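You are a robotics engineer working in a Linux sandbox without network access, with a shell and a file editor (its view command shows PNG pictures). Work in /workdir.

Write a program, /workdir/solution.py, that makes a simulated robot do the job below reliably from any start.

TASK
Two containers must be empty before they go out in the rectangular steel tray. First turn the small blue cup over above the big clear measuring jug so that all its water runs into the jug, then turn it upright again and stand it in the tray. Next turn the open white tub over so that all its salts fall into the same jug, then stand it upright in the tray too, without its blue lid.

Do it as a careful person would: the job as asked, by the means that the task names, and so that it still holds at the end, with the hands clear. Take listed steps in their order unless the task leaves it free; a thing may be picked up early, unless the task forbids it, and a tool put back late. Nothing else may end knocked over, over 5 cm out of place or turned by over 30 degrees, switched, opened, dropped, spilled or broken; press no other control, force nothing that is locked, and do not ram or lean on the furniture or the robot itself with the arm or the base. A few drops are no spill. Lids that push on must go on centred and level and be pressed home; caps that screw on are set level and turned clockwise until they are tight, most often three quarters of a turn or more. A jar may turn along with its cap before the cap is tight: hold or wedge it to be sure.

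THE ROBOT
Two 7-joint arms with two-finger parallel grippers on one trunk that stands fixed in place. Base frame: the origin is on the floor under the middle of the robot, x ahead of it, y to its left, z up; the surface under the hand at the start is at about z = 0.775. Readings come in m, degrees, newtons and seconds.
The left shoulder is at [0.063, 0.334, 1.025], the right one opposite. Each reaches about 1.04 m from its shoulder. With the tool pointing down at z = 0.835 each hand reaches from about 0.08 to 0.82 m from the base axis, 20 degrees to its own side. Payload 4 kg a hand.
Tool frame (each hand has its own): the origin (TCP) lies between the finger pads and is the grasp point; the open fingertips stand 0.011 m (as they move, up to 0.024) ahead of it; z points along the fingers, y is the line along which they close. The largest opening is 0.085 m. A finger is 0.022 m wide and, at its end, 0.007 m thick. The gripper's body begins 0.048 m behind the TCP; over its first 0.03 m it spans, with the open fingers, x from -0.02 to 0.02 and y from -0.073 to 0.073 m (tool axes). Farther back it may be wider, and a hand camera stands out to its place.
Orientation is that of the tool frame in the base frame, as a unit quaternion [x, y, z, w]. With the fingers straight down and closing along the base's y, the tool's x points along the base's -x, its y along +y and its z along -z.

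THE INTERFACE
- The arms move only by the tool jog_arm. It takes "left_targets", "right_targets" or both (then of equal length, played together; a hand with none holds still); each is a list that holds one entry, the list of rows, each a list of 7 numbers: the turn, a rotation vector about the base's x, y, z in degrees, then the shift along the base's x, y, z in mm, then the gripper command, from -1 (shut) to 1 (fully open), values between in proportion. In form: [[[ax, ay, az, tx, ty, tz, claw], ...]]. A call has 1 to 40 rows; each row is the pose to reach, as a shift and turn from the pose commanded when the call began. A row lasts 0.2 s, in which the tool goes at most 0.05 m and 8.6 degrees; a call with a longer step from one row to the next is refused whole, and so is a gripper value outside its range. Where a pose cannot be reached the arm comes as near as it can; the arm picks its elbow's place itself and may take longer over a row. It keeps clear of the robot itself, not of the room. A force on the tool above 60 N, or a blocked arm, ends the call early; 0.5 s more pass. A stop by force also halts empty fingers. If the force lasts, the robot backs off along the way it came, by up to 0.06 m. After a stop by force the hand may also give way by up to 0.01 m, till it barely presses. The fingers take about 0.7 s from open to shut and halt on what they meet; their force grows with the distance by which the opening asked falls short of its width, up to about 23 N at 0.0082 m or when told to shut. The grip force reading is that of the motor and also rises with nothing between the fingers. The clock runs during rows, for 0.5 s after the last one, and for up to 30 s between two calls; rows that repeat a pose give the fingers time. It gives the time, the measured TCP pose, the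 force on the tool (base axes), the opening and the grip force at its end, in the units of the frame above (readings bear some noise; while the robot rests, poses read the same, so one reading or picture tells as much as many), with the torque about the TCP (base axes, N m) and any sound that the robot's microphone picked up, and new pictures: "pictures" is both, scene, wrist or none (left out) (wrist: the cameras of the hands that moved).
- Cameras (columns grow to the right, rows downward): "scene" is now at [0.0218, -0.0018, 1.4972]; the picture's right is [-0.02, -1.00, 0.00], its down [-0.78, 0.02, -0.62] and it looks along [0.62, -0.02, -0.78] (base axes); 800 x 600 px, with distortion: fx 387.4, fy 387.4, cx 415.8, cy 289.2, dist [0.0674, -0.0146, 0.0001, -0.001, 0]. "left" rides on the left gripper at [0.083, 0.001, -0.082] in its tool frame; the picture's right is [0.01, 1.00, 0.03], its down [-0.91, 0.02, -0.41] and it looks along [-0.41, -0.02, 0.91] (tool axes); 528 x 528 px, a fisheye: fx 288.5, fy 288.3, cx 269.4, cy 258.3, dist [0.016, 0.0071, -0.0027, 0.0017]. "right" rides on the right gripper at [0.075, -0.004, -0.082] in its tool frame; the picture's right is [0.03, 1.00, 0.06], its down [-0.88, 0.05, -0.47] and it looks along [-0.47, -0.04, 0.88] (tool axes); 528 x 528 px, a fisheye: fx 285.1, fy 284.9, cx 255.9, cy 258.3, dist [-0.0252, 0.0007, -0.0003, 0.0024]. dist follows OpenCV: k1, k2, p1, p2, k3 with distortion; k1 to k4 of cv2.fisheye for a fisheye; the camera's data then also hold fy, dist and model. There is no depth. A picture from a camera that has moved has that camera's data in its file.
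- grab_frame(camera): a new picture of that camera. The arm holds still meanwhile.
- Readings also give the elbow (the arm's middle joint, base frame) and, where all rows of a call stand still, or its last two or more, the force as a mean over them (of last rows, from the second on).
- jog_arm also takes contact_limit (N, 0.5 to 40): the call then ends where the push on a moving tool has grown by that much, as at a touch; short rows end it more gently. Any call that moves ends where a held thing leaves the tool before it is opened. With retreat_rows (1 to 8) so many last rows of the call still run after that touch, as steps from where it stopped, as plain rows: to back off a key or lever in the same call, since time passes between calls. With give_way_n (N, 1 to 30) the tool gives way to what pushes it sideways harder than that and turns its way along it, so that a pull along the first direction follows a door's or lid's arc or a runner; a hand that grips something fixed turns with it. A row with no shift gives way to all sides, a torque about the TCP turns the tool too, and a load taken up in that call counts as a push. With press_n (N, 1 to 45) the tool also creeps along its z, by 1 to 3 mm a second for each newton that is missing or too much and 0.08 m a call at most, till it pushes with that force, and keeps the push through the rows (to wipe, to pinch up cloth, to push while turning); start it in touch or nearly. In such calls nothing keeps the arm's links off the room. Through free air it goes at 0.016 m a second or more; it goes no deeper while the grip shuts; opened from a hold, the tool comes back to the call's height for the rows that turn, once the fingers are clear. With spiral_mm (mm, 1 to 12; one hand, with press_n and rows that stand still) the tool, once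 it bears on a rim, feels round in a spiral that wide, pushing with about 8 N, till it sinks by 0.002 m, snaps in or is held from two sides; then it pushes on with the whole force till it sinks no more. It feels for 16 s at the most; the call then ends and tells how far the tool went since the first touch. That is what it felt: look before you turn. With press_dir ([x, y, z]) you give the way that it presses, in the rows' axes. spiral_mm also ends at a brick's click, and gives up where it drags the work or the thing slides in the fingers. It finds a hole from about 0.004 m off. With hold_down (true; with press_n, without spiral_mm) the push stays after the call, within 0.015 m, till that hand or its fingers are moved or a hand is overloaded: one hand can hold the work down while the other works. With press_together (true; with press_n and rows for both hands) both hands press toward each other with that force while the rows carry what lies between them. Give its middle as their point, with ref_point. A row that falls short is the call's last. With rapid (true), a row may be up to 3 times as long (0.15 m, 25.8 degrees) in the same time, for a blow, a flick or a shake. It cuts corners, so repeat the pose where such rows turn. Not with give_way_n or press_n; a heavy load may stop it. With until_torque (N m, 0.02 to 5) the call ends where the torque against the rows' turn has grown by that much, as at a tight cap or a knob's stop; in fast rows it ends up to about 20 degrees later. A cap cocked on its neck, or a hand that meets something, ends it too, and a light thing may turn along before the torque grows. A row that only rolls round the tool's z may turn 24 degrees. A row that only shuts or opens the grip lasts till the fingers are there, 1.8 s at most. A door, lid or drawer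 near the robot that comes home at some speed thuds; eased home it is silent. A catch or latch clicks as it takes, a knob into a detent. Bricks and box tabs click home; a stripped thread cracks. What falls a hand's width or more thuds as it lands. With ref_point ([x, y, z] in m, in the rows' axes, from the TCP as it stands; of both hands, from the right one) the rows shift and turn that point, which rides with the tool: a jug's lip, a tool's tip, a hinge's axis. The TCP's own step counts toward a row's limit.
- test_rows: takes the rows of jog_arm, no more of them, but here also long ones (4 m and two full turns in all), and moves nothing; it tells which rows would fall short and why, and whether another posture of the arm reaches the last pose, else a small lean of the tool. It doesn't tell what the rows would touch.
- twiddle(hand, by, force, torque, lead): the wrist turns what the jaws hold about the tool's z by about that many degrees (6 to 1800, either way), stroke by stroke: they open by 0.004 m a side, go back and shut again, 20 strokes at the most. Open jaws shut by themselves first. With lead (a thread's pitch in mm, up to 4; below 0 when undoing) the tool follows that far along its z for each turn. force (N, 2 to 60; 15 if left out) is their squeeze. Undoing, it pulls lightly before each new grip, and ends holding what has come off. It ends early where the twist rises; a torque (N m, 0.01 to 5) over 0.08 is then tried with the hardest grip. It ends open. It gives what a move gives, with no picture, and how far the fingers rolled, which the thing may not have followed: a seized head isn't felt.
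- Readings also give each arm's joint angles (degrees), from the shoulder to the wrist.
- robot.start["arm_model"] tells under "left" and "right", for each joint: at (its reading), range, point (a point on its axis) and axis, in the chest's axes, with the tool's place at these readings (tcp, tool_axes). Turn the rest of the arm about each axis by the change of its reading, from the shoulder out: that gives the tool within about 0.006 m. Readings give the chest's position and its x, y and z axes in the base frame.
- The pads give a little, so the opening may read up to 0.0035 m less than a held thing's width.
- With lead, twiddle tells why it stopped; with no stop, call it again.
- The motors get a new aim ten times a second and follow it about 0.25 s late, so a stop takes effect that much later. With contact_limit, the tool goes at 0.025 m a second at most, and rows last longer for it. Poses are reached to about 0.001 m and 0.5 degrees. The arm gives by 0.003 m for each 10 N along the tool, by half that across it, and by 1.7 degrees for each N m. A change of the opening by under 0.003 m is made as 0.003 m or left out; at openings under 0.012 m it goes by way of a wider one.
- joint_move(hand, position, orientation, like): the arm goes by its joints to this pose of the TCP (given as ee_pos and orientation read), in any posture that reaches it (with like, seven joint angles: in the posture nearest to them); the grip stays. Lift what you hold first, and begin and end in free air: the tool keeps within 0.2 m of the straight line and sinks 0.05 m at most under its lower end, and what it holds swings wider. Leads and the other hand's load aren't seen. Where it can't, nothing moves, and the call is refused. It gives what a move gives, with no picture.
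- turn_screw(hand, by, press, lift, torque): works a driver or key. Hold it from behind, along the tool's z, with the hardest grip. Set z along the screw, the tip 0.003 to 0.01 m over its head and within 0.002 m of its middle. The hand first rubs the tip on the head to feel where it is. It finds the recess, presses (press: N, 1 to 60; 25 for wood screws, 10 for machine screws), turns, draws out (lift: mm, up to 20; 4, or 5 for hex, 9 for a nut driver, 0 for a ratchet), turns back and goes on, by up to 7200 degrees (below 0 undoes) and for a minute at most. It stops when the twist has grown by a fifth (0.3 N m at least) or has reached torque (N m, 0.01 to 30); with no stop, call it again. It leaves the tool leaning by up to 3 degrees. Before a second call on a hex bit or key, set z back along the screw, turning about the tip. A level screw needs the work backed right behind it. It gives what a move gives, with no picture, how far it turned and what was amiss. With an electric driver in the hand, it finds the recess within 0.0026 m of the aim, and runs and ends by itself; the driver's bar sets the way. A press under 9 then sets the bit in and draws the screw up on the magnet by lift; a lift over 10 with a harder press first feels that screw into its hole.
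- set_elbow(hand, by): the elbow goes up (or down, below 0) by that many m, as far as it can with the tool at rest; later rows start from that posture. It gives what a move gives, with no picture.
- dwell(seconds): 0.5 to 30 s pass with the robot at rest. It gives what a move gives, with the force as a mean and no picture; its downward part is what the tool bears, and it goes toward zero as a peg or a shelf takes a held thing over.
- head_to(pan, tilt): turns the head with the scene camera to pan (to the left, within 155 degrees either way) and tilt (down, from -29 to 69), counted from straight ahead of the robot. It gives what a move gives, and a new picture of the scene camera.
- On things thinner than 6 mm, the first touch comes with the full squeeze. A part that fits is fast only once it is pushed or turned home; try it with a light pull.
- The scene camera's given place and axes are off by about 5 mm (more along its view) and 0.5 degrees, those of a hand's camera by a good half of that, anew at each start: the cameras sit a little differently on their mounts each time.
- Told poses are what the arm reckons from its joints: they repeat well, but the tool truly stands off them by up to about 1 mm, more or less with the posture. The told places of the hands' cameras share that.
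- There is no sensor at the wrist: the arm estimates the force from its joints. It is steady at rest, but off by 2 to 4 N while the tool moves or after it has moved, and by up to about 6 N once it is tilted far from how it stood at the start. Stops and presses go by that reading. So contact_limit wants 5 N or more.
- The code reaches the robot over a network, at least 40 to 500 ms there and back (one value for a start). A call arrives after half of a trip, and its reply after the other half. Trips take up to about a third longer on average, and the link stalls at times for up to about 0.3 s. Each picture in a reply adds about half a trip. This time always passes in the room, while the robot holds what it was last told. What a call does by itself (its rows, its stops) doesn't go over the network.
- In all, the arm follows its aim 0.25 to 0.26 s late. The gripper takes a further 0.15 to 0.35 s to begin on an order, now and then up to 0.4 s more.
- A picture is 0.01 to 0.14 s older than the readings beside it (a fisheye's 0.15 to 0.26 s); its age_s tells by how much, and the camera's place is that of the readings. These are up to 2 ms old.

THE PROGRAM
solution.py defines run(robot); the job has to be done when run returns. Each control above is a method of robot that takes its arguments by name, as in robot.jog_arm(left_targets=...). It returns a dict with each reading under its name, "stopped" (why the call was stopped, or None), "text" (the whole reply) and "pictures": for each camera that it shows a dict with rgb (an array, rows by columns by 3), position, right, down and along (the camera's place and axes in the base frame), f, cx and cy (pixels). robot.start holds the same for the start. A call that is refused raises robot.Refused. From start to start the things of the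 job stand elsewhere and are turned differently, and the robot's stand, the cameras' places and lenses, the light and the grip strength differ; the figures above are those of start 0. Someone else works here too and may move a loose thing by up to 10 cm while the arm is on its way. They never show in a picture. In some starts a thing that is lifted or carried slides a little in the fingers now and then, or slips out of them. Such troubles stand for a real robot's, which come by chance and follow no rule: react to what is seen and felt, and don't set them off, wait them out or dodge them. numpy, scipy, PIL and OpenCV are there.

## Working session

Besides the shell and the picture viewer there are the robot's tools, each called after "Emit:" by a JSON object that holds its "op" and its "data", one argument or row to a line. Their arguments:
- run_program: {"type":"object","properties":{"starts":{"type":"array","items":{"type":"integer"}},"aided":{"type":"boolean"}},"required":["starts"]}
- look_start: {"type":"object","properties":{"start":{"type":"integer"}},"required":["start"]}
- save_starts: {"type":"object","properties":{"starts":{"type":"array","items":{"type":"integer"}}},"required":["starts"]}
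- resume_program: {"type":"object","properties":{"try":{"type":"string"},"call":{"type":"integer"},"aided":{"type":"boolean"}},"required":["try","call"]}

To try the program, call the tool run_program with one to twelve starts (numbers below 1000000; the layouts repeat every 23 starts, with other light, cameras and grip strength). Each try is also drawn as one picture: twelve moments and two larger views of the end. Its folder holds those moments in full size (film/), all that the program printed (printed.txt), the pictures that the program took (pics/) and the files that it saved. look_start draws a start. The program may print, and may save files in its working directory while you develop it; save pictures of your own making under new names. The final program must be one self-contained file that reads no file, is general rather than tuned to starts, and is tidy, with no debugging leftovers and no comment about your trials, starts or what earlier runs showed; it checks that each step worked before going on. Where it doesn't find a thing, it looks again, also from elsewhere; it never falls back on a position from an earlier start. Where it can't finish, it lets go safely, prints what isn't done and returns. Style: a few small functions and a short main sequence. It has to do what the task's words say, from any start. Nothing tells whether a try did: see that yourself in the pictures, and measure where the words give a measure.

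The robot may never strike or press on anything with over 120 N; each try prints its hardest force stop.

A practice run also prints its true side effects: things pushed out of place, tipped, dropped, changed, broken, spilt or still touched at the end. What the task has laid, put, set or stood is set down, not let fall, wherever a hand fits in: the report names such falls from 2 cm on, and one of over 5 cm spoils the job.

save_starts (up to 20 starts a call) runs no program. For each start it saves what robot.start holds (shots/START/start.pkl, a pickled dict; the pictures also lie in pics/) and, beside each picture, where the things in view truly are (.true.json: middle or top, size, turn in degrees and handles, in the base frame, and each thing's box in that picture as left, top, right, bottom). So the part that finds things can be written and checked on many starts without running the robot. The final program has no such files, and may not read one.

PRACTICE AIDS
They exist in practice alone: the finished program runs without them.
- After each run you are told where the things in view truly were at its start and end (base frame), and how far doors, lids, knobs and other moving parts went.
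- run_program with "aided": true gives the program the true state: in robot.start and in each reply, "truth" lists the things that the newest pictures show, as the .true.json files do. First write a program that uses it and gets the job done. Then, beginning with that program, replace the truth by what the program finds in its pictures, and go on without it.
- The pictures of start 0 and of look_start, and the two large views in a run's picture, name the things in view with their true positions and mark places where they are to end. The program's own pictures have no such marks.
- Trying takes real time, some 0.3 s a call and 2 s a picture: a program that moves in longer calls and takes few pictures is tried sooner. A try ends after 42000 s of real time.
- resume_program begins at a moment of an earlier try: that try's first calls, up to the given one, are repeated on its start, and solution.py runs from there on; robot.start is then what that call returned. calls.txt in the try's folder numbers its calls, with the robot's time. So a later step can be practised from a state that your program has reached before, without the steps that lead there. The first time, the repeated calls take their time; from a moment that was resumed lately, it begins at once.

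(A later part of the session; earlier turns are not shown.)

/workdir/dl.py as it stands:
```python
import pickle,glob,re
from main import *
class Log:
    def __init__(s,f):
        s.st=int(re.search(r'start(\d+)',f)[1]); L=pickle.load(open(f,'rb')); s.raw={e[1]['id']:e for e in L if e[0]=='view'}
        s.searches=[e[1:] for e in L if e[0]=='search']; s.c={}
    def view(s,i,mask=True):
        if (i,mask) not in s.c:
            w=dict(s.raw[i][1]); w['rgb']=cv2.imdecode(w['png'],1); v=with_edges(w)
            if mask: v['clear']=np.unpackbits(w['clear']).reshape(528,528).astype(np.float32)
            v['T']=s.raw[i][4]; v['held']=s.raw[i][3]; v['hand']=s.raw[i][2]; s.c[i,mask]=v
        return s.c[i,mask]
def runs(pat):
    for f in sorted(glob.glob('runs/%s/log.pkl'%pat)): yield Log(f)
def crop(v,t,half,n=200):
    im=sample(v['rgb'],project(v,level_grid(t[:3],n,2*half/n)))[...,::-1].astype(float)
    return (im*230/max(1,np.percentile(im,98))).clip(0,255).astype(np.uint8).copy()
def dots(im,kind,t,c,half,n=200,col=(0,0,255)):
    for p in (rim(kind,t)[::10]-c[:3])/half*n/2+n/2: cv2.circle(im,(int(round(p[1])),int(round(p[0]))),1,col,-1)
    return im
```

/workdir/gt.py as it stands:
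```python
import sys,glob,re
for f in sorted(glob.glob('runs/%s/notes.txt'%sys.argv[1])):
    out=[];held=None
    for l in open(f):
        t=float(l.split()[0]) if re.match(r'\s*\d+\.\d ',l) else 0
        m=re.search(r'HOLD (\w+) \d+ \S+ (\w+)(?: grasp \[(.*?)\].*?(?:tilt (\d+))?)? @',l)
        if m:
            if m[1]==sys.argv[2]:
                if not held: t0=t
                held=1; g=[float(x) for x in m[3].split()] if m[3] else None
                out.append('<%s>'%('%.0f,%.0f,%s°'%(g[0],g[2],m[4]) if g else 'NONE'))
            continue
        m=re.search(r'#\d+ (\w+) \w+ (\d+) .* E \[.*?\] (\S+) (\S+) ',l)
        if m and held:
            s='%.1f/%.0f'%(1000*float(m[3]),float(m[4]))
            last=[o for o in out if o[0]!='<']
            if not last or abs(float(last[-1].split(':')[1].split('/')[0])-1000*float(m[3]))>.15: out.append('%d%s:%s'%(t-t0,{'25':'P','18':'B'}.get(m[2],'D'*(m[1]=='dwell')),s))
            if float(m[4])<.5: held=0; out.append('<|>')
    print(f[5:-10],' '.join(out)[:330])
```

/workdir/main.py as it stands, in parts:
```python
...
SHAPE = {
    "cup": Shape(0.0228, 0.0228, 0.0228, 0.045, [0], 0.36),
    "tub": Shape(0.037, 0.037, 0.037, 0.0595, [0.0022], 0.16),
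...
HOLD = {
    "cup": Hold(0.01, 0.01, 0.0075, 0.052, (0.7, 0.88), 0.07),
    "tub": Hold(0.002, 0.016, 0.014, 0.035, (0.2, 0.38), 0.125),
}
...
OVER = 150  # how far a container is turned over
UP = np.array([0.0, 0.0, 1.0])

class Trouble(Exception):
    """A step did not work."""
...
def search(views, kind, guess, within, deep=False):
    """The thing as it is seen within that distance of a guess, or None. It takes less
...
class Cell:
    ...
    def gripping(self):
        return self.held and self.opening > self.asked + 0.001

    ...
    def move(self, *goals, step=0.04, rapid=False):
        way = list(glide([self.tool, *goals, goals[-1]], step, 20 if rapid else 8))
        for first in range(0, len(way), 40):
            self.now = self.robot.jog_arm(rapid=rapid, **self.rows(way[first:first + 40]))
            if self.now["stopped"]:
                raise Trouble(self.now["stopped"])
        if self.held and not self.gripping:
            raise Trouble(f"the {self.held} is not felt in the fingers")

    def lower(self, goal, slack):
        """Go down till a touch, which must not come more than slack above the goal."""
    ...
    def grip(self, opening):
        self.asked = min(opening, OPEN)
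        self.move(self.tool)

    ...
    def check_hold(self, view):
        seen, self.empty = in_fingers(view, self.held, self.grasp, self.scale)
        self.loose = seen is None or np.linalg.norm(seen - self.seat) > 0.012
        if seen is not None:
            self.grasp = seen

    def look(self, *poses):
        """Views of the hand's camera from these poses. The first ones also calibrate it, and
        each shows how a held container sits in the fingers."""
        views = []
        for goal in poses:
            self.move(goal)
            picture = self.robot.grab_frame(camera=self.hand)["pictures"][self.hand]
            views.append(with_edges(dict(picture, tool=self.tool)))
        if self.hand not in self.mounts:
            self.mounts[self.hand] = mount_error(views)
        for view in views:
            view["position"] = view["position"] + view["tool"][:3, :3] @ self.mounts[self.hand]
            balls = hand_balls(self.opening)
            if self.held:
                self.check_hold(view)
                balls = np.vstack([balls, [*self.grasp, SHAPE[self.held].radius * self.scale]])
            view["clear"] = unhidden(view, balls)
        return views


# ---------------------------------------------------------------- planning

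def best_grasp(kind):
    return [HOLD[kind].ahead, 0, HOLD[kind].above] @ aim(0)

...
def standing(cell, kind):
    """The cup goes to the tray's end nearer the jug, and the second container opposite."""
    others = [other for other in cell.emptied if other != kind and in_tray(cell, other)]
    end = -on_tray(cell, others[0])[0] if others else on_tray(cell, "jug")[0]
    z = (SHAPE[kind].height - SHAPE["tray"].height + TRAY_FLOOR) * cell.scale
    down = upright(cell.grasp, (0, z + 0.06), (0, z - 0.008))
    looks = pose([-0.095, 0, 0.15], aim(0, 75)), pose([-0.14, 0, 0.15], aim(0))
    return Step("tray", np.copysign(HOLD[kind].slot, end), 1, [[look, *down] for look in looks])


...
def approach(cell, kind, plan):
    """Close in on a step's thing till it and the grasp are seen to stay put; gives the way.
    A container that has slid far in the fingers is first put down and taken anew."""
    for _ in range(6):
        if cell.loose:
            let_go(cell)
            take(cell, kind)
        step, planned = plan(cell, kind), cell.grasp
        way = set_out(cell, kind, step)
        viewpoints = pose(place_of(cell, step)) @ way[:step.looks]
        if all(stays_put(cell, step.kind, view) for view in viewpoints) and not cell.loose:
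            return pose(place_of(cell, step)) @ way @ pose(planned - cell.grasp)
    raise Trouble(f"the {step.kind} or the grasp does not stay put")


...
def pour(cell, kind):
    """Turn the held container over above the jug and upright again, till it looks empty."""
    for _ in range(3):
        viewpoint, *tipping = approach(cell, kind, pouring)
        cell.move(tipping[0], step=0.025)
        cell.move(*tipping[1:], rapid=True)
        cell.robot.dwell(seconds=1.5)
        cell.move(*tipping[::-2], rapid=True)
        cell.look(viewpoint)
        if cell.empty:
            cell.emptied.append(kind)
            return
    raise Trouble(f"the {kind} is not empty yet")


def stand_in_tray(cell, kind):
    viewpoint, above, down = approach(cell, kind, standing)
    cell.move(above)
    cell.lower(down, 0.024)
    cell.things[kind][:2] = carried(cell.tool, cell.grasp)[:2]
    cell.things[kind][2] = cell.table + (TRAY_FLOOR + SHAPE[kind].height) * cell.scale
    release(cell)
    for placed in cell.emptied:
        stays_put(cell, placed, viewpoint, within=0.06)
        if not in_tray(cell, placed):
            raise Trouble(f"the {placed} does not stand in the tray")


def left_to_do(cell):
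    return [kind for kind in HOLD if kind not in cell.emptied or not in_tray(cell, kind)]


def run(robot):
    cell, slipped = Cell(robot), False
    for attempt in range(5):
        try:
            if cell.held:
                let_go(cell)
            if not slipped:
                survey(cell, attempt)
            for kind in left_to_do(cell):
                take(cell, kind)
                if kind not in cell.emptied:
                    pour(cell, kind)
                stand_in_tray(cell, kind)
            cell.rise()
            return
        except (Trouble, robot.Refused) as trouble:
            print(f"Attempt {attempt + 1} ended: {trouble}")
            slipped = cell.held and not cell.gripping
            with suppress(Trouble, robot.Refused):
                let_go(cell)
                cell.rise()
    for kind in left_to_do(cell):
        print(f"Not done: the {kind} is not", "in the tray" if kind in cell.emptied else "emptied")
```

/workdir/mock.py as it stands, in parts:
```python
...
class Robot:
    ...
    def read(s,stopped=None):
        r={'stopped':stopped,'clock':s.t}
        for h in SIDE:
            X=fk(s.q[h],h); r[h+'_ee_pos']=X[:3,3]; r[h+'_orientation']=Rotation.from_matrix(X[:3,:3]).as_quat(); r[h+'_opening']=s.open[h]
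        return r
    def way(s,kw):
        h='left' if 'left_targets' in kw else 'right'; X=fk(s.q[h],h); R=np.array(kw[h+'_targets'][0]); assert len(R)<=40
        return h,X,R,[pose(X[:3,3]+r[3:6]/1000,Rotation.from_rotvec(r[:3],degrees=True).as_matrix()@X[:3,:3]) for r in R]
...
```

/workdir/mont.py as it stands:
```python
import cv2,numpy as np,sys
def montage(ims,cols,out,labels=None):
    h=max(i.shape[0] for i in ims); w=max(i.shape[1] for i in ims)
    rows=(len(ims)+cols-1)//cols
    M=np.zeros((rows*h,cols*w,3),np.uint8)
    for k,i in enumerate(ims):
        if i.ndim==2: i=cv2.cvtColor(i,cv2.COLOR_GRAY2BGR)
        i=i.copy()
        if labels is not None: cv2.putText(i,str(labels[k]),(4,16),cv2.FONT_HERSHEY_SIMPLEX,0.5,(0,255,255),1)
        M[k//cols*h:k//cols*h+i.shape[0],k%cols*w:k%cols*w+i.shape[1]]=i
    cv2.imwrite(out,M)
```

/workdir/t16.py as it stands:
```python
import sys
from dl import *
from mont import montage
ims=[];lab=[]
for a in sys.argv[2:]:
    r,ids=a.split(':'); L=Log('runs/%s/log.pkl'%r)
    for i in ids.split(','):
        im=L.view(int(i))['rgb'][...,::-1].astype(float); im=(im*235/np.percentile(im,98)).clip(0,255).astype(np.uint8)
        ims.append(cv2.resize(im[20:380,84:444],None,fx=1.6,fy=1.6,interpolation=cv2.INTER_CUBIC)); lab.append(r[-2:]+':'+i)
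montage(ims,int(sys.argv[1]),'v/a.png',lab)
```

Emit:
{"op": "run_program", "data": {
  "starts": [94,97,98,86,88,71],
  "aided": true
}}

```text
start 94: the program ran to its end; ended at 154 s after 91 calls; force stops 0; side effects: spare cup broken; spare cup is still touched; picture: runs/019_start94/film.png
truly, at the start (base frame, m): blue dosing cup middle [0.641, -0.059, 0.794], turned -167.0 degrees; measuring jug middle [0.75, 0.086, 0.848], turned 114.0 degrees; dressing tray top [0.604, 0.427, 0.775], turned -142.0 degrees; salts tub middle [0.58, -0.395, 0.801], turned -164.0 degrees
truly, at the end (base frame, m): blue dosing cup middle [0.636, -0.067, 0.794], turned -159.0 degrees; measuring jug middle [0.75, 0.086, 0.848], turned 114.0 degrees; dressing tray top [0.604, 0.427, 0.775], turned -142.0 degrees; salts tub middle [0.58, -0.395, 0.801], turned -164.0 degrees; gauze swab middle [0.923, -0.234, 0.773], its own corners [[0.945, -0.187, 0.775], [0.876, -0.213, 0.772], [0.901, -0.282, 0.773], [0.971, -0.256, 0.774]], 100% lying open; clear plastic bag middle [0.926, -0.269, 0.773]; tub lid middle [0.699, -0.422, 0.779], turned 162.0 degrees; plaster strip middle [0.952, -0.27, 0.772], its own corners [[0.992, -0.197, 0.772], [0.901, -0.204, 0.772], [0.913, -0.344, 0.772], [1.003, -0.336, 0.772]], 100% lying open; Wednesday lid middle [0.925, 0.198, 0.797], turned to -0.0 degrees (shut 0.0, open 125.0); pill box middle [0.906, 0.217, 0.783], turned 133.0 degrees; Tuesday lid middle [0.944, 0.178, 0.797], turned to -0.0 degrees (shut 0.0, open 125.0); Thursday lid middle [0.907, 0.218, 0.797], turned to -0.0 degrees (shut 0.0, open 125.0); Monday lid middle [0.962, 0.157, 0.797], turned to -0.0 degrees (shut 0.0, open 125.0); Friday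 lid middle [0.888, 0.238, 0.797], turned to -0.0 degrees (shut 0.0, open 125.0); Saturday lid middle [0.87, 0.259, 0.797], turned to -0.0 degrees (shut 0.0, open 125.0); crepe bandage middle [1.034, -0.132, 0.792]
truly, parts that move: Sunday lid turns from 0 (shut) to 125 (open) degrees: -0 at the start, -0 to -0 on the way, -0 at the end; Saturday lid turns from 0 (shut) to 125 (open) degrees: -0 at the start, -0 to -0 on the way, -0 at the end; Friday lid turns from 0 (shut) to 125 (open) degrees: -0 at the start, -0 to -0 on the way, -0 at the end; Thursday lid turns from 0 (shut) to 125 (open) degrees: -0 at the start, -0 to -0 on the way, -0 at the end; Wednesday lid turns from 0 (shut) to 125 (open) degrees: -0 at the start, -0 to -0 on the way, -0 at the end; Tuesday lid turns from 0 (shut) to 125 (open) degrees: -0 at the start, -0 to -0 on the way, -0 at the end; Monday lid turns from 0 (shut) to 125 (open) degrees: -0 at the start, -0 to -0 on the way, -0 at the end
Traceback (most recent call last):
  File "solution.py", line 786, in run
    try: _run(_Proxy(robot))
         ~~~~^^^^^^^^^^^^^^^
  File "solution.py", line 794, in _exp
    take(cell,'cup'); P=raised(cell.tool,cell.things['jug'][2]+.09); cell.move(P); Q=pose([0,.1,.04])@P
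    ~~~~^^^^^^^^^^^^
  File "solution.py", line 641, in take
    raise Trouble(f"the {kind} does not sit well in the fingers")
<run_path>.Trouble: the cup does not sit well in the fingers

start 97: the program ran to its end; ended at 67 s after 40 calls; force stops 0; side effects: spare cup broken; spare cup is still touched; picture: runs/019_start97/film.png
truly, at the start (base frame, m): blue dosing cup middle [0.277, -0.02, 0.808], turned 8.0 degrees; measuring jug middle [0.536, 0.046, 0.863], turned 155.0 degrees; dressing tray top [0.309, 0.434, 0.789], turned -62.0 degrees; salts tub middle [0.279, -0.193, 0.816], turned 60.0 degrees; dressing tray middle [0.309, 0.434, 0.807], turned -62.0 degrees; Sunday lid middle [0.473, 0.218, 0.812], turned to -0.0 degrees (shut 0.0, open 125.0); Saturday lid middle [0.5, 0.223, 0.812], turned to -0.0 degrees (shut 0.0, open 125.0); steel gallipot middle [0.52, 0.329, 0.805], turned 170.0 degrees; Friday lid middle [0.527, 0.229, 0.812], turned to -0.0 degrees (shut 0.0, open 125.0); Thursday lid middle [0.555, 0.235, 0.812], turned to -0.0 degrees (shut 0.0, open 125.0)
truly, at the end (base frame, m): blue dosing cup middle [0.277, -0.021, 0.808], turned 8.0 degrees; measuring jug middle [0.536, 0.046, 0.863], turned 155.0 degrees; dressing tray top [0.309, 0.434, 0.789], turned -62.0 degrees; salts tub middle [0.279, -0.193, 0.816], turned 60.0 degrees; Sunday lid middle [0.473, 0.218, 0.812], turned to -0.0 degrees (shut 0.0, open 125.0); Saturday lid middle [0.5, 0.223, 0.812], turned to -0.0 degrees (shut 0.0, open 125.0); Friday lid middle [0.527, 0.229, 0.812], turned to -0.0 degrees (shut 0.0, open 125.0); Thursday lid middle [0.555, 0.235, 0.812], turned to -0.0 degrees (shut 0.0, open 125.0); pill box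 middle [0.555, 0.234, 0.798], turned -168.0 degrees; Wednesday lid middle [0.582, 0.24, 0.812], turned to -0.0 degrees (shut 0.0, open 125.0); gauze swab middle [0.612, -0.251, 0.788], its own corners [[0.634, -0.202, 0.79], [0.564, -0.229, 0.787], [0.59, -0.299, 0.788], [0.66, -0.272, 0.788]], 100% lying open; steel gallipot middle [0.52, 0.329, 0.805], turned 170.0 degrees; Tuesday lid middle [0.609, 0.246, 0.812], turned to -0.0 degrees (shut 0.0, open 125.0); clear plastic bag middle [0.615, -0.285, 0.788]; tub lid middle [0.457, -0.408, 0.793], turned 142.0 degrees; Monday lid middle [0.636, 0.252, 0.812], turned to -0.0 degrees (shut 0.0, open 125.0)
truly, parts that move: Sunday lid turns from 0 (shut) to 125 (open) degrees: -0 at the start, -0 to -0 on the way, -0 at the end; Saturday lid turns from 0 (shut) to 125 (open) degrees: -0 at the start, -0 to -0 on the way, -0 at the end; Friday lid turns from 0 (shut) to 125 (open) degrees: -0 at the start, -0 to -0 on the way, -0 at the end; Thursday lid turns from 0 (shut) to 125 (open) degrees: -0 at the start, -0 to -0 on the way, -0 at the end; Wednesday lid turns from 0 (shut) to 125 (open) degrees: -0 at the start, -0 to -0 on the way, -0 at the end; Tuesday lid turns from 0 (shut) to 125 (open) degrees: -0 at the start, -0 to -0 on the way, -0 at the end; Monday lid turns from 0 (shut) to 125 (open) degrees: -0 at the start, -0 to -0 on the way, -0 at the end; tweezer arm turns from 0 (shut) to 2 (open) degrees: -0 at the start, -0 to -0 on the way, -0 at the end
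Traceback (most recent call last):
  File "solution.py", line 786, in run
    try: _run(_Proxy(robot))
         ~~~~^^^^^^^^^^^^^^^
  File "solution.py", line 794, in _exp
    take(cell,'cup'); P=raised(cell.tool,cell.things['jug'][2]+.09); cell.move(P); Q=pose([0,.1,.04])@P
    ~~~~^^^^^^^^^^^^
  File "solution.py", line 641, in take
    raise Trouble(f"the {kind} does not sit well in the fingers")
<run_path>.Trouble: the cup does not sit well in the fingers

start 98: the program ran to its end; ended at 312 s after 166 calls; force stops 0; side effects: spare cup is still touched; picture: runs/019_start98/film.png
truly, at the start (base frame, m): blue dosing cup middle [0.751, -0.144, 0.728], turned 29.0 degrees; measuring jug middle [0.843, 0.033, 0.777], turned 180.0 degrees; dressing tray top [0.677, 0.365, 0.711], turned 89.0 degrees; salts tub middle [0.587, -0.352, 0.734], turned -41.0 degrees
truly, at the end (base frame, m): blue dosing cup middle [0.747, -0.042, 0.981], turned 35.0 degrees; measuring jug middle [0.843, 0.033, 0.777], turned 180.0 degrees; dressing tray top [0.677, 0.365, 0.711], turned 89.0 degrees; salts tub middle [0.587, -0.352, 0.734], turned -41.0 degrees; Sunday lid middle [0.876, 0.15, 0.731], turned to -0.0 degrees (shut 0.0, open 125.0); Saturday lid middle [0.901, 0.148, 0.731], turned to -0.0 degrees (shut 0.0, open 125.0); Friday lid middle [0.926, 0.146, 0.731], turned to -0.0 degrees (shut 0.0, open 125.0); Thursday lid middle [0.951, 0.144, 0.731], turned to -0.0 degrees (shut 0.0, open 125.0); pill box middle [0.951, 0.143, 0.718], turned 175.0 degrees; Wednesday lid middle [0.976, 0.141, 0.731], turned to -0.0 degrees (shut 0.0, open 125.0); steel gallipot middle [0.849, 0.238, 0.725], turned -150.0 degrees; Tuesday lid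 middle [1.001, 0.139, 0.731], turned to -0.0 degrees (shut 0.0, open 125.0); Monday lid middle [1.026, 0.137, 0.731], turned to -0.0 degrees (shut 0.0, open 125.0); gauze swab middle [0.894, -0.302, 0.709], its own corners [[0.92, -0.262, 0.711], [0.854, -0.276, 0.708], [0.868, -0.342, 0.709], [0.934, -0.328, 0.71]], 100% lying open; crepe bandage middle [1.008, -0.224, 0.726]; clear plastic bag middle [0.893, -0.333, 0.709]
truly, parts that move: Sunday lid turns from 0 (shut) to 125 (open) degrees: -0 at the start, -0 to -0 on the way, -0 at the end; Saturday lid turns from 0 (shut) to 125 (open) degrees: -0 at the start, -0 to -0 on the way, -0 at the end; Friday lid turns from 0 (shut) to 125 (open) degrees: -0 at the start, -0 to -0 on the way, -0 at the end; Thursday lid turns from 0 (shut) to 125 (open) degrees: -0 at the start, -0 to -0 on the way, -0 at the end; Wednesday lid turns from 0 (shut) to 125 (open) degrees: -0 at the start, -0 to -0 on the way, -0 at the end; Tuesday lid turns from 0 (shut) to 125 (open) degrees: -0 at the start, -0 to -0 on the way, -0 at the end; Monday lid turns from 0 (shut) to 125 (open) degrees: -0 at the start, -0 to -0 on the way, -0 at the end
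Traceback (most recent call last):
  File "solution.py", line 786, in run
    try: _run(_Proxy(robot))
         ~~~~^^^^^^^^^^^^^^^
  File "solution.py", line 796, in _exp
    cell.move(Q,P,Q,step=.03); cell.look(P)
    ~~~~~~~~~^^^^^^^^^^^^^^^^
  File "solution.py", line 366, in move
    raise Trouble(f"the {self.held} is not felt in the fingers")
<run_path>.Trouble: the cup is not felt in the fingers

start 86: the program ran to its end; ended at 183 s after 104 calls; force stops 0; side effects: spare cup is still touched; picture: runs/019_start86/film.png
truly, at the start (base frame, m): blue dosing cup middle [0.307, -0.322, 0.724], turned -97.0 degrees; measuring jug middle [0.406, -0.033, 0.774], turned -165.0 degrees; dressing tray top [0.339, 0.315, 0.707], turned -76.0 degrees; salts tub middle [0.444, -0.222, 0.731], turned -66.0 degrees
truly, at the end (base frame, m): blue dosing cup middle [0.325, -0.301, 0.724], turned -75.0 degrees; measuring jug middle [0.406, -0.033, 0.774], turned -165.0 degrees; dressing tray top [0.339, 0.315, 0.707], turned -76.0 degrees; salts tub middle [0.444, -0.222, 0.731], turned -66.0 degrees; tub lid middle [0.443, -0.485, 0.71], turned 138.0 degrees; gauze swab middle [0.571, -0.317, 0.705], its own corners [[0.597, -0.277, 0.707], [0.531, -0.29, 0.704], [0.544, -0.357, 0.705], [0.611, -0.343, 0.705]], 100% lying open; clear plastic bag middle [0.569, -0.348, 0.705]; plaster strip middle [0.593, -0.353, 0.704], its own corners [[0.639, -0.292, 0.704], [0.555, -0.286, 0.704], [0.547, -0.415, 0.704], [0.63, -0.421, 0.704]], 100% lying open; burn gel sachet middle [0.557, -0.457, 0.705]; wipe sachet middle [0.607, -0.486, 0.705]; crepe bandage middle [0.686, -0.239, 0.722]; antiseptic bottle middle [0.704, -0.335, 0.723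], turned -93.0 degrees; first aid box middle [0.719, -0.4, 0.742], turned 177.0 degrees; first aid lid middle [0.719, -0.399, 0.709], turned -3.0 degrees; gauze swab middle [0.728, -0.392, 0.73], its own corners [[0.747, -0.349, 0.742], [0.685, -0.373, 0.724], [0.708, -0.434, 0.723], [0.769, -0.413, 0.743]], 100% lying open; clear plastic bag middle [0.723, -0.418, 0.734]
truly, parts that move: Friday lid turns from 0 (shut) to 125 (open) degrees: -0 at the start, -0 to -0 on the way, -0 at the end; Thursday lid turns from 0 (shut) to 125 (open) degrees: -0 at the start, -0 to -0 on the way, -0 at the end; Saturday lid turns from 0 (shut) to 125 (open) degrees: -0 at the start, -0 to -0 on the way, -0 at the end; Wednesday lid turns from 0 (shut) to 125 (open) degrees: -0 at the start, -0 to -0 on the way, -0 at the end; Sunday lid turns from 0 (shut) to 125 (open) degrees: -0 at the start, -0 to -0 on the way, -0 at the end; Tuesday lid turns from 0 (shut) to 125 (open) degrees: -0 at the start, -0 to -0 on the way, -0 at the end; Monday lid turns from 0 (shut) to 125 (open) degrees: -0 at the start, -0 to -0 on the way, -0 at the end; hand gel pump bottle pump slides from 0 (shut) to 13 (open) mm: -0 at the start, -0 to -0 on the way, -0 at the end
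Traceback (most recent call last):
  File "solution.py", line 786, in run
    try: _run(_Proxy(robot))
         ~~~~^^^^^^^^^^^^^^^
  File "solution.py", line 794, in _exp
    take(cell,'cup'); P=raised(cell.tool,cell.things['jug'][2]+.09); cell.move(P); Q=pose([0,.1,.04])@P
    ~~~~^^^^^^^^^^^^
  File "solution.py", line 641, in take
    raise Trouble(f"the {kind} does not sit well in the fingers")
<run_path>.Trouble: the cup does not sit well in the fingers

start 88: the program ran to its end; ended at 292 s after 176 calls; force stops 0; side effects: the hand isn't clear of spare cup; picture: runs/019_start88/film.png
truly, at the start (base frame, m): blue dosing cup middle [0.501, -0.302, 0.779], turned -169.0 degrees; measuring jug middle [0.776, 0.044, 0.833], turned 83.0 degrees; dressing tray top [0.463, 0.384, 0.76], turned 47.0 degrees; salts tub middle [0.449, -0.228, 0.786], turned -80.0 degrees
truly, at the end (base frame, m): blue dosing cup middle [0.497, -0.319, 0.779], turned 168.0 degrees; measuring jug middle [0.776, 0.044, 0.833], turned 83.0 degrees; dressing tray top [0.463, 0.384, 0.76], turned 47.0 degrees; salts tub middle [0.449, -0.228, 0.786], turned -80.0 degrees; tub lid middle [0.535, -0.39, 0.764], turned -132.0 degrees; clear plastic bag middle [0.752, -0.287, 0.759]; burn gel sachet middle [0.751, -0.403, 0.759]; gauze swab middle [0.751, -0.253, 0.759], its own corners [[0.774, -0.207, 0.761], [0.705, -0.229, 0.758], [0.727, -0.299, 0.759], [0.797, -0.277, 0.759]], 100% lying open; plaster strip middle [0.778, -0.289, 0.757], its own corners [[0.82, -0.218, 0.757], [0.73, -0.222, 0.757], [0.735, -0.36, 0.757], [0.825, -0.357, 0.757]], 100% lying open; wipe sachet middle [0.808, -0.43, 0.759]; antiseptic bottle middle [0.895, -0.257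, 0.778], turned -87.0 degrees; crepe bandage middle [0.865, -0.157, 0.777]; first aid box middle [0.918, -0.325, 0.799], turned -177.0 degrees; first aid lid middle [0.918, -0.324, 0.763], turned 3.0 degrees; clear plastic bag middle [0.924, -0.345, 0.79]; gauze swab middle [0.926, -0.316, 0.785], its own corners [[0.94, -0.268, 0.798], [0.878, -0.301, 0.778], [0.909, -0.364, 0.778], [0.972, -0.333, 0.799]], 100% lying open
truly, parts that move: Sunday lid turns from 0 (shut) to 125 (open) degrees: -0 at the start, -0 to -0 on the way, -0 at the end; Saturday lid turns from 0 (shut) to 125 (open) degrees: -0 at the start, -0 to -0 on the way, -0 at the end; Friday lid turns from 0 (shut) to 125 (open) degrees: -0 at the start, -0 to -0 on the way, -0 at the end; Thursday lid turns from 0 (shut) to 125 (open) degrees: -0 at the start, -0 to -0 on the way, -0 at the end; Wednesday lid turns from 0 (shut) to 125 (open) degrees: -0 at the start, -0 to -0 on the way, -0 at the end; Tuesday lid turns from 0 (shut) to 125 (open) degrees: -0 at the start, -0 to -0 on the way, -0 at the end; Monday lid turns from 0 (shut) to 125 (open) degrees: -0 at the start, -0 to -0 on the way, -0 at the end

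start 71: the program ran to its end; ended at 68 s after 41 calls; force stops 0; side effects: spare cup broken; spare cup is still touched; picture: runs/019_start71/film.png
truly, at the start (base frame, m): blue dosing cup middle [0.641, -0.059, 0.794], turned -167.0 degrees; measuring jug middle [0.75, 0.085, 0.848], turned 114.0 degrees; dressing tray top [0.604, 0.427, 0.775], turned -142.0 degrees; salts tub middle [0.58, -0.395, 0.801], turned -164.0 degrees
truly, at the end (base frame, m): blue dosing cup middle [0.641, -0.059, 0.794], turned -167.0 degrees; measuring jug middle [0.75, 0.085, 0.848], turned 114.0 degrees; dressing tray top [0.604, 0.427, 0.775], turned -142.0 degrees; salts tub middle [0.58, -0.395, 0.801], turned -164.0 degrees; gauze swab middle [0.923, -0.235, 0.773], its own corners [[0.945, -0.187, 0.775], [0.876, -0.213, 0.772], [0.901, -0.282, 0.773], [0.97, -0.257, 0.774]], 100% lying open; clear plastic bag middle [0.926, -0.269, 0.773]; tub lid middle [0.699, -0.423, 0.779], turned 162.0 degrees; plaster strip middle [0.952, -0.271, 0.772], its own corners [[0.992, -0.197, 0.772], [0.901, -0.205, 0.772], [0.913, -0.344, 0.772], [1.003, -0.336, 0.772]], 100% lying open; Wednesday lid middle [0.925, 0.197, 0.797], turned to -0.0 degrees (shut 0.0, open 125.0); Tuesday lid middle [0.944, 0.177, 0.797], turned to -0.0 degrees (shut 0.0, open 125.0); pill box middle [0.906, 0.217, 0.783], turned 132.0 degrees; Thursday lid middle [0.907, 0.218, 0.797], turned to -0.0 degrees (shut 0.0, open 125.0); Monday lid middle [0.962, 0.157, 0.797], turned to -0.0 degrees (shut 0.0, open 125.0); Friday lid middle [0.888, 0.238, 0.797], turned to -0.0 degrees (shut 0.0, open 125.0); Saturday lid middle [0.87, 0.258, 0.797], turned to -0.0 degrees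 (shut 0.0, open 125.0); crepe bandage middle [1.034, -0.133, 0.792]
truly, parts that move: Sunday lid turns from 0 (shut) to 125 (open) degrees: -0 at the start, -0 to -0 on the way, -0 at the end; Saturday lid turns from 0 (shut) to 125 (open) degrees: -0 at the start, -0 to -0 on the way, -0 at the end; Friday lid turns from 0 (shut) to 125 (open) degrees: -0 at the start, -0 to -0 on the way, -0 at the end; Thursday lid turns from 0 (shut) to 125 (open) degrees: -0 at the start, -0 to -0 on the way, -0 at the end; Wednesday lid turns from 0 (shut) to 125 (open) degrees: -0 at the start, -0 to -0 on the way, -0 at the end; Tuesday lid turns from 0 (shut) to 125 (open) degrees: -0 at the start, -0 to -0 on the way, -0 at the end; Monday lid turns from 0 (shut) to 125 (open) degrees: -0 at the start, -0 to -0 on the way, -0 at the end
Traceback (most recent call last):
  File "solution.py", line 786, in run
    try: _run(_Proxy(robot))
         ~~~~^^^^^^^^^^^^^^^
  File "solution.py", line 794, in _exp
    take(cell,'cup'); P=raised(cell.tool,cell.things['jug'][2]+.09); cell.move(P); Q=pose([0,.1,.04])@P
    ~~~~^^^^^^^^^^^^
  File "solution.py", line 641, in take
    raise Trouble(f"the {kind} does not sit well in the fingers")
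<run_path>.Trouble: the cup does not sit well in the fingers
```

```bash
cd /workdir; cat v/mb.txt; sed -i 's/\[:330\]/[:int((sys.argv+[330])[3])]/' gt.py; python gt.py '019_*' cup 1100; for s in 94 97 71 98 86 88; do echo $s; grep -B1 -E "HOLD" runs/019_start$s/notes.txt | grep -E "(left|right) 2 " | awk '{print $1,$(NF-5),$(NF-4)}' | tr '\n' ';'; echo; done; grep -B3 -m1 HOLD runs/019_start97/notes.txt | cut -c1-250; python t16.py 3 019_start97:13 019_start71:13 019_start94:13
```

```text
 t177 
019_start71 <NONE>
019_start86 <10,10,0°> 2:37.2/31 6:36.0/30 <16,4,8°> 12:35.2/31 <17,8,10°> 20:34.8/31 <18,9,11°> 24:34.4/31 26:33.6/31 <23,12,15°> 30:32.8/30 <25,14,17°> <25,14,17°> 41:32.4/30 <27,15,19°> <27,16,19°> <27,15,18°> 59:32.0/31 <29,16,21°> 70:46.8/0 <|> <6,-3,0°>
019_start88 <10,8,0°> 2:41.3/24 <10,8,0°> 10:39.1/24 <16,10,6°> <16,10,6°> <16,10,6°> <16,9,6°> <16,10,5°> <16,10,6°> <17,9,6°> 47:38.4/24 <21,10,10°> <21,10,10°> 57:37.7/24 62:49.7/0 <|> <3,8,0°> 2:41.5/24 5:41.3/24 <2,10,2°> <2,10,2°> <2,10,2°> <2,9,2°> <1,10,2°> <2,9,2°> 37:40.8/24 <NONE> <4,0,3°> <4,0,3°> <4,-1,3°> 61:40.3/24 62:49.7/0 <|> <10,8,0°> 2:41.5/13 <10,8,0°> <10,8,0°> 15:41.3/12 <12,10,2°> 21:40.8/12 <14,10,4°> 26:40.3/10 <16,11,7°> <16,10,7°> <15,10,7°> 42:40.1/9 <18,11,9°> <18,11,10°> <18,10,10°> 60:39.6/8 62:49.9/0 <|>
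019_start94 <11,11,0°> 2:38.9/37 <14,-4,0°> 11:37.9/37 <17,-4,1°> 17:37.7/37 <17,-1,2°> <18,-1,3°> 28:37.2/36 <18,2,4°> <18,2,4°> 40:36.5/37 <19,7,7°> 44:35.5/36 <21,10,9°> <20,12,9°> <17,11,9°> 65:49.9/0 <|> <8,-10,0°>
019_start97 <NONE>
019_start98 <10,12,0°> 2:38.1/26 5:37.4/26 <12,13,2°> <12,13,2°> <12,12,2°> <12,13,2°> <12,13,4°> 36:36.3/26 <16,15,6°> <16,15,6°> <16,14,6°> <16,14,6°> <16,14,6°> 71:46.6/0 <|> <4,13,0°> 2:38.9/26 5:38.5/26 <5,13,1°> <5,13,1°> <5,12,1°> 24:37.7/26 <9,13,7°> <9,13,7°> <9,13,7°> 41:37.4/26 <10,13,8°> 46:35.5/26 <15,16,13°> <15,16,13°> <15,15,13°> 69:46.2/0 <|> <11,13,0°> 2:38.5/13 5:38.1/12 <11,14,2°> <11,14,1°> <11,14,2°> <11,14,2°> <11,14,2°> 41:36.6/8 43:36.3/6 <16,21,10°> 48:35.5/5 <18,25,16°> 53:35.2/4 <18,28,23°> 60:34.8/3
94
69.3 0.0389 36.4;153.9 0.0396 36.4;
97
67.2 0.0368 32.3;
71
67.9 0.0377 39.0;
98
72.3 0.0381 26.4;162.4 0.0389 25.5;251.4 0.0385 13.6;
86
78.4 0.0372 30.7;182.5 0.0372 30.9;
88
67.2 0.0415 23.7;147.4 0.0415 23.2;228.3 0.0415 12.5;
  64.6 #37 jog_arm left 16 [0.2834, -0.0128, 0.8183] [31, 42, 9, 118, -66, 57, 158] E [0.31, 0.18, 1.33] 0.0851 0.0 [-0.6, 1.0, 1.2]  @94
  66.2 #38 jog_arm left 2 [0.2833, -0.0124, 0.8194] [31, 42, 9, 118, -66, 57, 158] E [0.31, 0.18, 1.33] 0.0384 32.4 [-0.5, 1.7, 4.4]  heard: crack @96
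  67.2 #39 jog_arm left 2 [0.2834, -0.0123, 0.8195] [31, 42, 9, 118, -66, 57, 158] E [0.31, 0.18, 1.33] 0.0368 32.3 [-0.8, 1.2, 5.7]  @98
  67.2 HOLD cup 13 0.25/0.21 NONE @99
```

View /workdir/v/a.png

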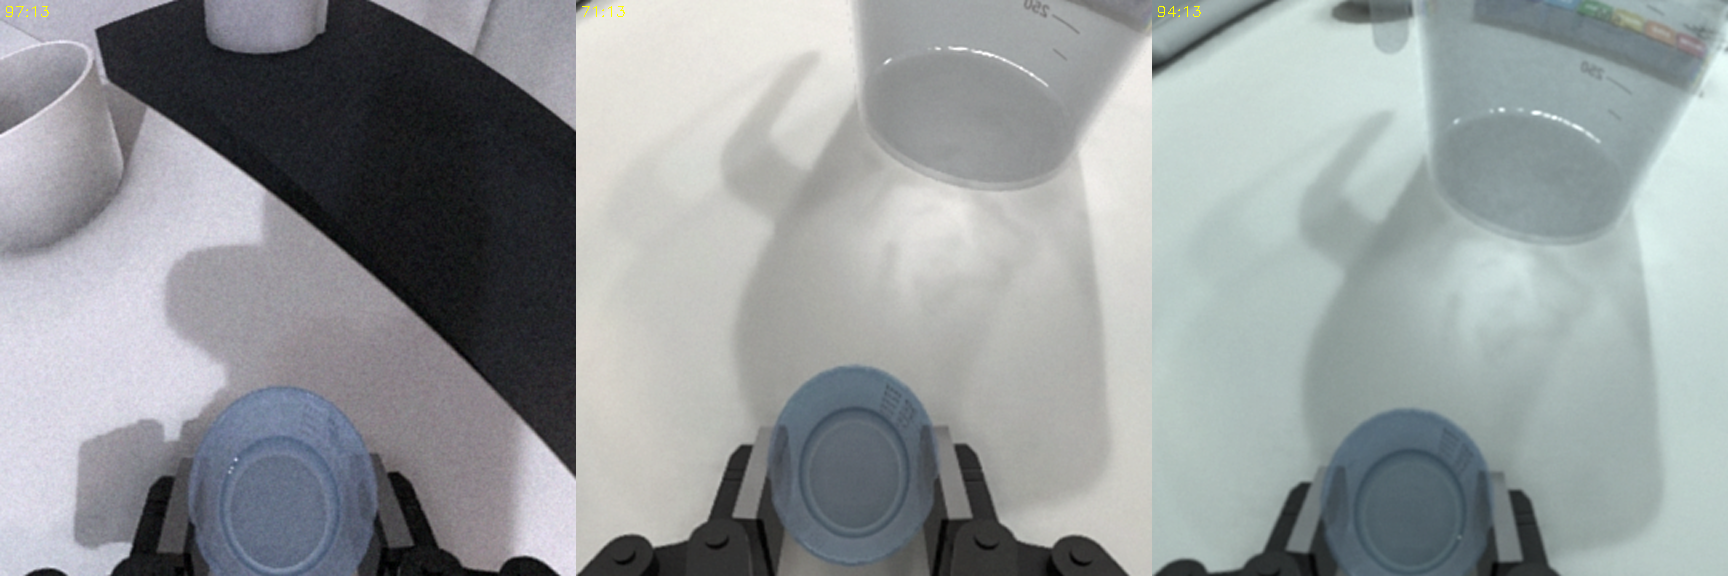

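```bash
cd /workdir && grep -H "crack" runs/*/notes.txt | awk '{print $1,$2,$(NF-7),$(NF-6)}'; python - <<'E'
import re,glob
for f in sorted(glob.glob('runs/01[148]_*/notes.txt')):
    N=open(f).read().split('\n'); o={}
    for i,l in enumerate(N):
        m=re.search(r'HOLD (\w+)',l)
        if m and m[1] not in o:
            j=max(k for k in range(i) if 'jog_arm' in N[k]); q=re.search(r'jog_arm (\w+).*E \[.*?\] (\S+) (\S+)',N[j]); o[m[1]]=(q[1][0],q[3])
    print(f[14:-10],*['%s%s'%v for v in o.values()],end='; ')
E
```

```text
runs/019_start71/notes.txt: 66.9 0.0384 38.6
runs/019_start94/notes.txt: 72.1 0.0389 36.6
runs/019_start97/notes.txt: 66.2 0.0384 32.4
6; 69; 7; 70; 71; 72; 73; 74; 77; 78; 79; 80; 71 r19.5 l39.0; 73 l12.4 l23.2; 78 l19.0 l33.5; 81 r17.2 l36.0; 82 r22.7 l40.6; 83 r19.1 l36.8; 84 l13.5 l35.6; 85 l20.2 l33.6; 86 l16.7 l30.9; 87 l10.5 l23.2; 88 r15.1 l23.1; 89 l22.9 l36.7; 100 l18.0 l31.3; 101 l17.8 l32.2; 90 l16.3 r26.7; 91 l11.4 l26.9; 92 l12.1 l25.7; 93 l14.4 l35.8; 94 r19.6; 95 l16.5 l36.9; 96 l17.4 l37.6; 97 l16.0; 98 l11.9 l25.8; 99 l11.1 l25.5; 
```

```bash
cd /workdir && python - <<'E'
import re,glob,numpy as np
R=[]
for f in sorted(glob.glob('runs/01[4789]_*/notes.txt')):
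    F=0
    for l in open(f):
        q=re.search(r'jog_arm (\w+).*E \[.*?\] (\S+) (\S+)',l)
        if q: F=float(q[3])
        m=re.search(r'HOLD cup (\d+) (\S+)/\S+ \w+ grasp \[(.*?)\] err \[(.*?)\] tilt (\d+)',l)
        if m:
            e=[float(x) for x in m[4].split()]
            if abs(e[0])+abs(e[1])<20 and int(m[5])<25: R.append((F,float(m[2]),e[2],int(m[5])))
        elif 'HOLD' in l and 'NONE' in l: print(f[5:-10],F,l.strip())
R=np.array(R)
for a,b in ((0,8),(8,13),(13,17),(17,20),(20,23),(23,25),(25,28),(28,32),(32,45)):
    r=R[(R[:,0]>=a)&(R[:,0]<b)]; print(a,b,len(r),'q',r[:,1].min(),np.median(r[:,1]),'ez',r[:,2].min(),np.median(r[:,2]))
E
grep HOLD runs/019_start88/notes.txt | sed -n 16,22p
```

```text
014_start84 35.9 424.2 HOLD tub 84 0.16/0.00 NONE @13425
018_start94 19.6 134.2 HOLD cup 24 0.21/0.00 NONE @2864
018_start94 8.0 196.1 HOLD cup 38 0.22/0.08 NONE @4793
018_start94 11.7 256.6 HOLD cup 52 0.19/0.00 NONE @5807
019_start71 39.0 67.9 HOLD cup 13 0.33/0.00 NONE @93
019_start88 24.1 185.8 HOLD cup 34 0.32/0.00 NONE @539
019_start97 32.3 67.2 HOLD cup 13 0.25/0.21 NONE @99
0 8 10 q 0.24 0.63 ez -9.1 -5.85
8 13 61 q 0.51 0.77 ez -9.2 -2.5
13 17 48 q 0.44 0.68 ez -5.5 -2.65
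17 20 49 q 0.53 0.69 ez -3.7 -2.3
20 23 21 q 0.59 0.66 ez -3.8 -1.5
23 25 21 q 0.27 0.48 ez -12.3 -6.6
25 28 22 q 0.55 0.69 ez -10.8 -5.35
28 32 12 q 0.34 0.61 ez -19.3 -16.3
32 45 12 q 0.3 0.34 ez -20.1 -17.35
 170.0 HOLD cup 31 0.29/0.00 empty grasp [ 1.7 -0.8  9. ] err [-0.1 -0.8 -2.8] tilt 2 @476
 175.3 HOLD cup 32 0.29/0.00 FULL grasp [ 1.4 -1.2  9.6] err [ 0.5 -1.2 -1.9] tilt 2 @492
 180.4 HOLD cup 33 0.29/0.00 empty grasp [ 1.5 -1.5  9.3] err [ 0.6 -1.4 -2.1] tilt 2 @515
 185.8 HOLD cup 34 0.32/0.00 NONE @539
 190.9 HOLD cup 35 0.34/0.00 FULL grasp [ 3.7 -0.4  0.3] err [ -0.3   1.7 -12.2] tilt 3 @551
 196.2 HOLD cup 36 0.33/0.00 empty grasp [ 3.6 -0.6  0.1] err [  0.    1.2 -12.3] tilt 3 @571
 201.3 HOLD cup 37 0.32/0.00 empty grasp [ 3.8 -0.5 -0.6] err [ -0.1   1.9 -12.2] tilt 3 @593
```

```bash
cd /workdir && export OMP_NUM_THREADS=1 && python - <<'E'
s=open('main.py').read()
def rep(a,b):
    global s
    assert s.count(a)==1,a
    s=s.replace(a,b)
rep("0.045, [0], 0.36)","0.045, [0], 0.3)")
rep('''        if self.held and not self.gripping:
            raise Trouble(f"the {self.held} is not felt in the fingers")
''','''        if self.held:
            self.keep_grip()

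    def keep_grip(self):
        """Follow a tapered wall that has slid up, as far as thin plastic bears it."""
        if not self.gripping:
            raise Trouble(f"the {self.held} is not felt in the fingers")
        squeeze, more = self.opening - self.asked, 0.0031
        if squeeze < 0.005 and self.now[self.hand + "_grip_force"] * (1 + more / squeeze) < GENTLE:
            self.grip(self.asked - more)
''')
rep("self.asked + 0.001","self.asked + 0.0006")
rep('''UP = np.array''','''GENTLE = 19  # grip force in newtons that leaves the cup round
UP = np.array''')
rep('''    """Close in on a step's thing till it and the grasp are seen to stay put; gives the way.
    A container that has slid far in the fingers is first put down and taken anew."""
    for _ in range(6):
        if cell.loose:
''','''    """Close in on a step's thing till it and the grasp are seen to stay put; gives the way.
    A full container that has slid far in the fingers is first put down and taken anew."""
    for _ in range(6):
        if cell.loose:
''')
rep('''        self.loose = seen is None or np.linalg.norm(seen - self.seat) > 0.012
        if seen is not None:
            self.grasp = seen
''','''        if seen is not None:
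            self.grasp = seen
        slid = np.linalg.norm(self.grasp - self.seat) > 0.012
        self.loose = seen is None or (slid and self.held not in self.emptied)
''')
rep('''            cell.emptied.append(kind)
''','''            cell.emptied.append(kind)
            cell.loose = False
''')
rep("(0, z - 0.008))","(0, z - 0.012))")
rep("cell.lower(down, 0.024)","cell.lower(down, 0.03)")
rep('''    for kind in left_to_do(cell):
        print(f"Not done: the {kind} is not", "in the tray" if kind in cell.emptied else "emptied")''','''    for kind in left_to_do(cell) or HOLD:
        state = "seen in the tray" if kind in cell.emptied else "emptied, nor in the tray"
        print(f"Not done: the {kind} is not {state}")''')
open('main.py','w').write(s)
E
cat mock.py | sed -n 1,70p
```

```text
import sys,pickle,main,time
from fk import *
PARK=[33,-12,44,81,-18,85,50]
def ik(q,G,h):
    lim=0
    for it in range(6):
        X,J,P=fkj(q,h); sp,sh=change(X,G); e=np.r_[sh,np.radians(sp)]
        if np.linalg.norm(sh)<.0004 and np.linalg.norm(sp)<.1: break
        e*=.5 if it==0 else 1
        for _ in range(2):
            dq=np.degrees(J.T@np.linalg.solve(J@J.T+1e-4*np.eye(6),e)); bad=((q<=LO)&(dq<0))|((q>=HI)&(dq>0))
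            if not bad.any(): break
            J=J*~bad
        q=np.clip(q+dq*min(1,20/abs(dq).max()),LO,HI)
    return q,X,P,np.linalg.norm(sh)<.003 and np.linalg.norm(sp)<2
class Robot:
    class Refused(Exception): pass
    def __init__(s,T,z,sc,rng,jit=0,verbose=False):
        s.T={k:v.copy() for k,v in T.items()}; s.z,s.s,s.rng,s.v=z,sc,rng,verbose
        s.q={h:np.array(PARK,float) for h in SIDE}; s.open=dict.fromkeys(SIDE,.085); s.t=0; s.held=None; s.trace=[]; s.tests=0; s.fails=0; s.short=0
        s.start=s.read(); s.hook=None
    def read(s,stopped=None):
        r={'stopped':stopped,'clock':s.t}
        for h in SIDE:
            X=fk(s.q[h],h); r[h+'_ee_pos']=X[:3,3]; r[h+'_orientation']=Rotation.from_matrix(X[:3,:3]).as_quat(); r[h+'_opening']=s.open[h]
        return r
    def way(s,kw):
        h='left' if 'left_targets' in kw else 'right'; X=fk(s.q[h],h); R=np.array(kw[h+'_targets'][0]); assert len(R)<=40
        return h,X,R,[pose(X[:3,3]+r[3:6]/1000,Rotation.from_rotvec(r[:3],degrees=True).as_matrix()@X[:3,:3]) for r in R]
    def test_rows(s,**kw):
        h,X,R,W=s.way(kw); q=s.q[h]; s.tests+=1
        for G in glide([X,*W],.05,10):
            q,X,P,ok=ik(q,G,h)
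            if not ok: s.fails+=1; s.v and s.fails<3 and print('x FAIL 99',G[:3,3].round(2),ypr(G),q.round().astype(int)); return {'text':'would fall short'}
        return {'text':'ok'}
    def jog_arm(s,**kw):
        h,X,R,W=s.way(kw); a=(R[-1,6]+1)/2*.085
        for G in W:
            s.q[h],X,P,ok=ik(s.q[h],G,h); s.short+=not ok; s.trace.append((h,s.q[h],X,P,s.open[h],s.held,kw.get('rapid')))
            if s.held: s.T[s.held][:3]=carried(X,s.g)
            if s.hook and (why:=s.hook(s,h,X)): s.open[h]=a; return s.read(why)
            if s.held and 'contact_limit' in kw and s.T[s.held][2]<s.z+(SHAPE[s.held].height+.003)*s.s: break
        s.t+=.2*len(W)+.7; s.open[h]=a
        for k in HOLD:
            d=2*SHAPE[k].radius*s.s-.002
            if np.linalg.norm(s.T[k][:3]-X[:3,3])<.035:
                if a<d: s.open[h]=d; s.held=k; s.g=carried(np.linalg.inv(X),s.T[k][:3])
                else: s.held=None
        if s.v: print('%.0f'%s.t,h,len(W),X[:3,3].round(2),ypr(X),s.q[h].round().astype(int),P[3].round(2),s.held)
        return s.read()
    def joint_move(s,hand,**kw): s.q[hand]=np.array(PARK,float); s.t+=4; return s.read()
    def set_elbow(s,hand,by): s.q[hand]=elbow_up(s.q[hand],hand); s.t+=2; return s.read()
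    def dwell(s,seconds): s.t+=seconds+.5; return s.read()
    def grab_frame(s,camera): s.t+=.7; return {'pictures':{camera:{'position':np.zeros(3)}}}
def play(R):
    main.with_edges=lambda v:v; main.mount_error=lambda v:np.zeros(3); main.unhidden=lambda *a:0; main.table_height=lambda v:R.z
    main.search=lambda V,k,g,w,deep=False: np.r_[R.T[k][:2],g[2:4],R.T[k][4]] if apart(R.T[k],g)<w else None
    main.in_fingers=lambda v,k,g,sc:(R.g.copy(),True)
    main.run(R)
def report(st,R):
    Q=np.array([t[1] for t in R.trace]); P=np.array([t[3] for t in R.trace]); rap=np.array([bool(t[6]) for t in R.trace])
    lim=((Q<=LO+.5)|(Q>=HI-.5)).sum(0); J=R.T['jug']
    arm=np.concatenate([P[:,3]*(1-a)+P[:,5]*a for a in np.linspace(0,1,5)])
    gap=(np.hypot((apart(arm,J)-.07).clip(0),(arm[:,2]-J[2]).clip(0))-.05).min()
    hands=''.join(t[0][0] for k in HOLD for t in [next((t for t in R.trace if t[5]==k),'--')])
    same=[a[0]==b[0] for a,b in zip(R.trace,R.trace[1:])]
    print(st,hands,'t%.0f fail%d short%d'%(R.t,R.fails,R.short),'lim',{i+1:int(n) for i,n in enumerate(lim) if n},'elbow z%.2f y%.2f..%.2f'%(P[:,3,2].min(),P[:,3,1].min(),P[:,3,1].max()),'jug%.2f'%gap,'pour q6 %d'%(Q[rap,5].min() if rap.any() else 0),flush=True)
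if __name__=='__main__':
    Ls=pickle.load(open('layouts.pkl','rb')); seed=int(sys.argv[1]); out={}
    for st in ([int(a) for a in sys.argv[2:]] or range(23)):
```

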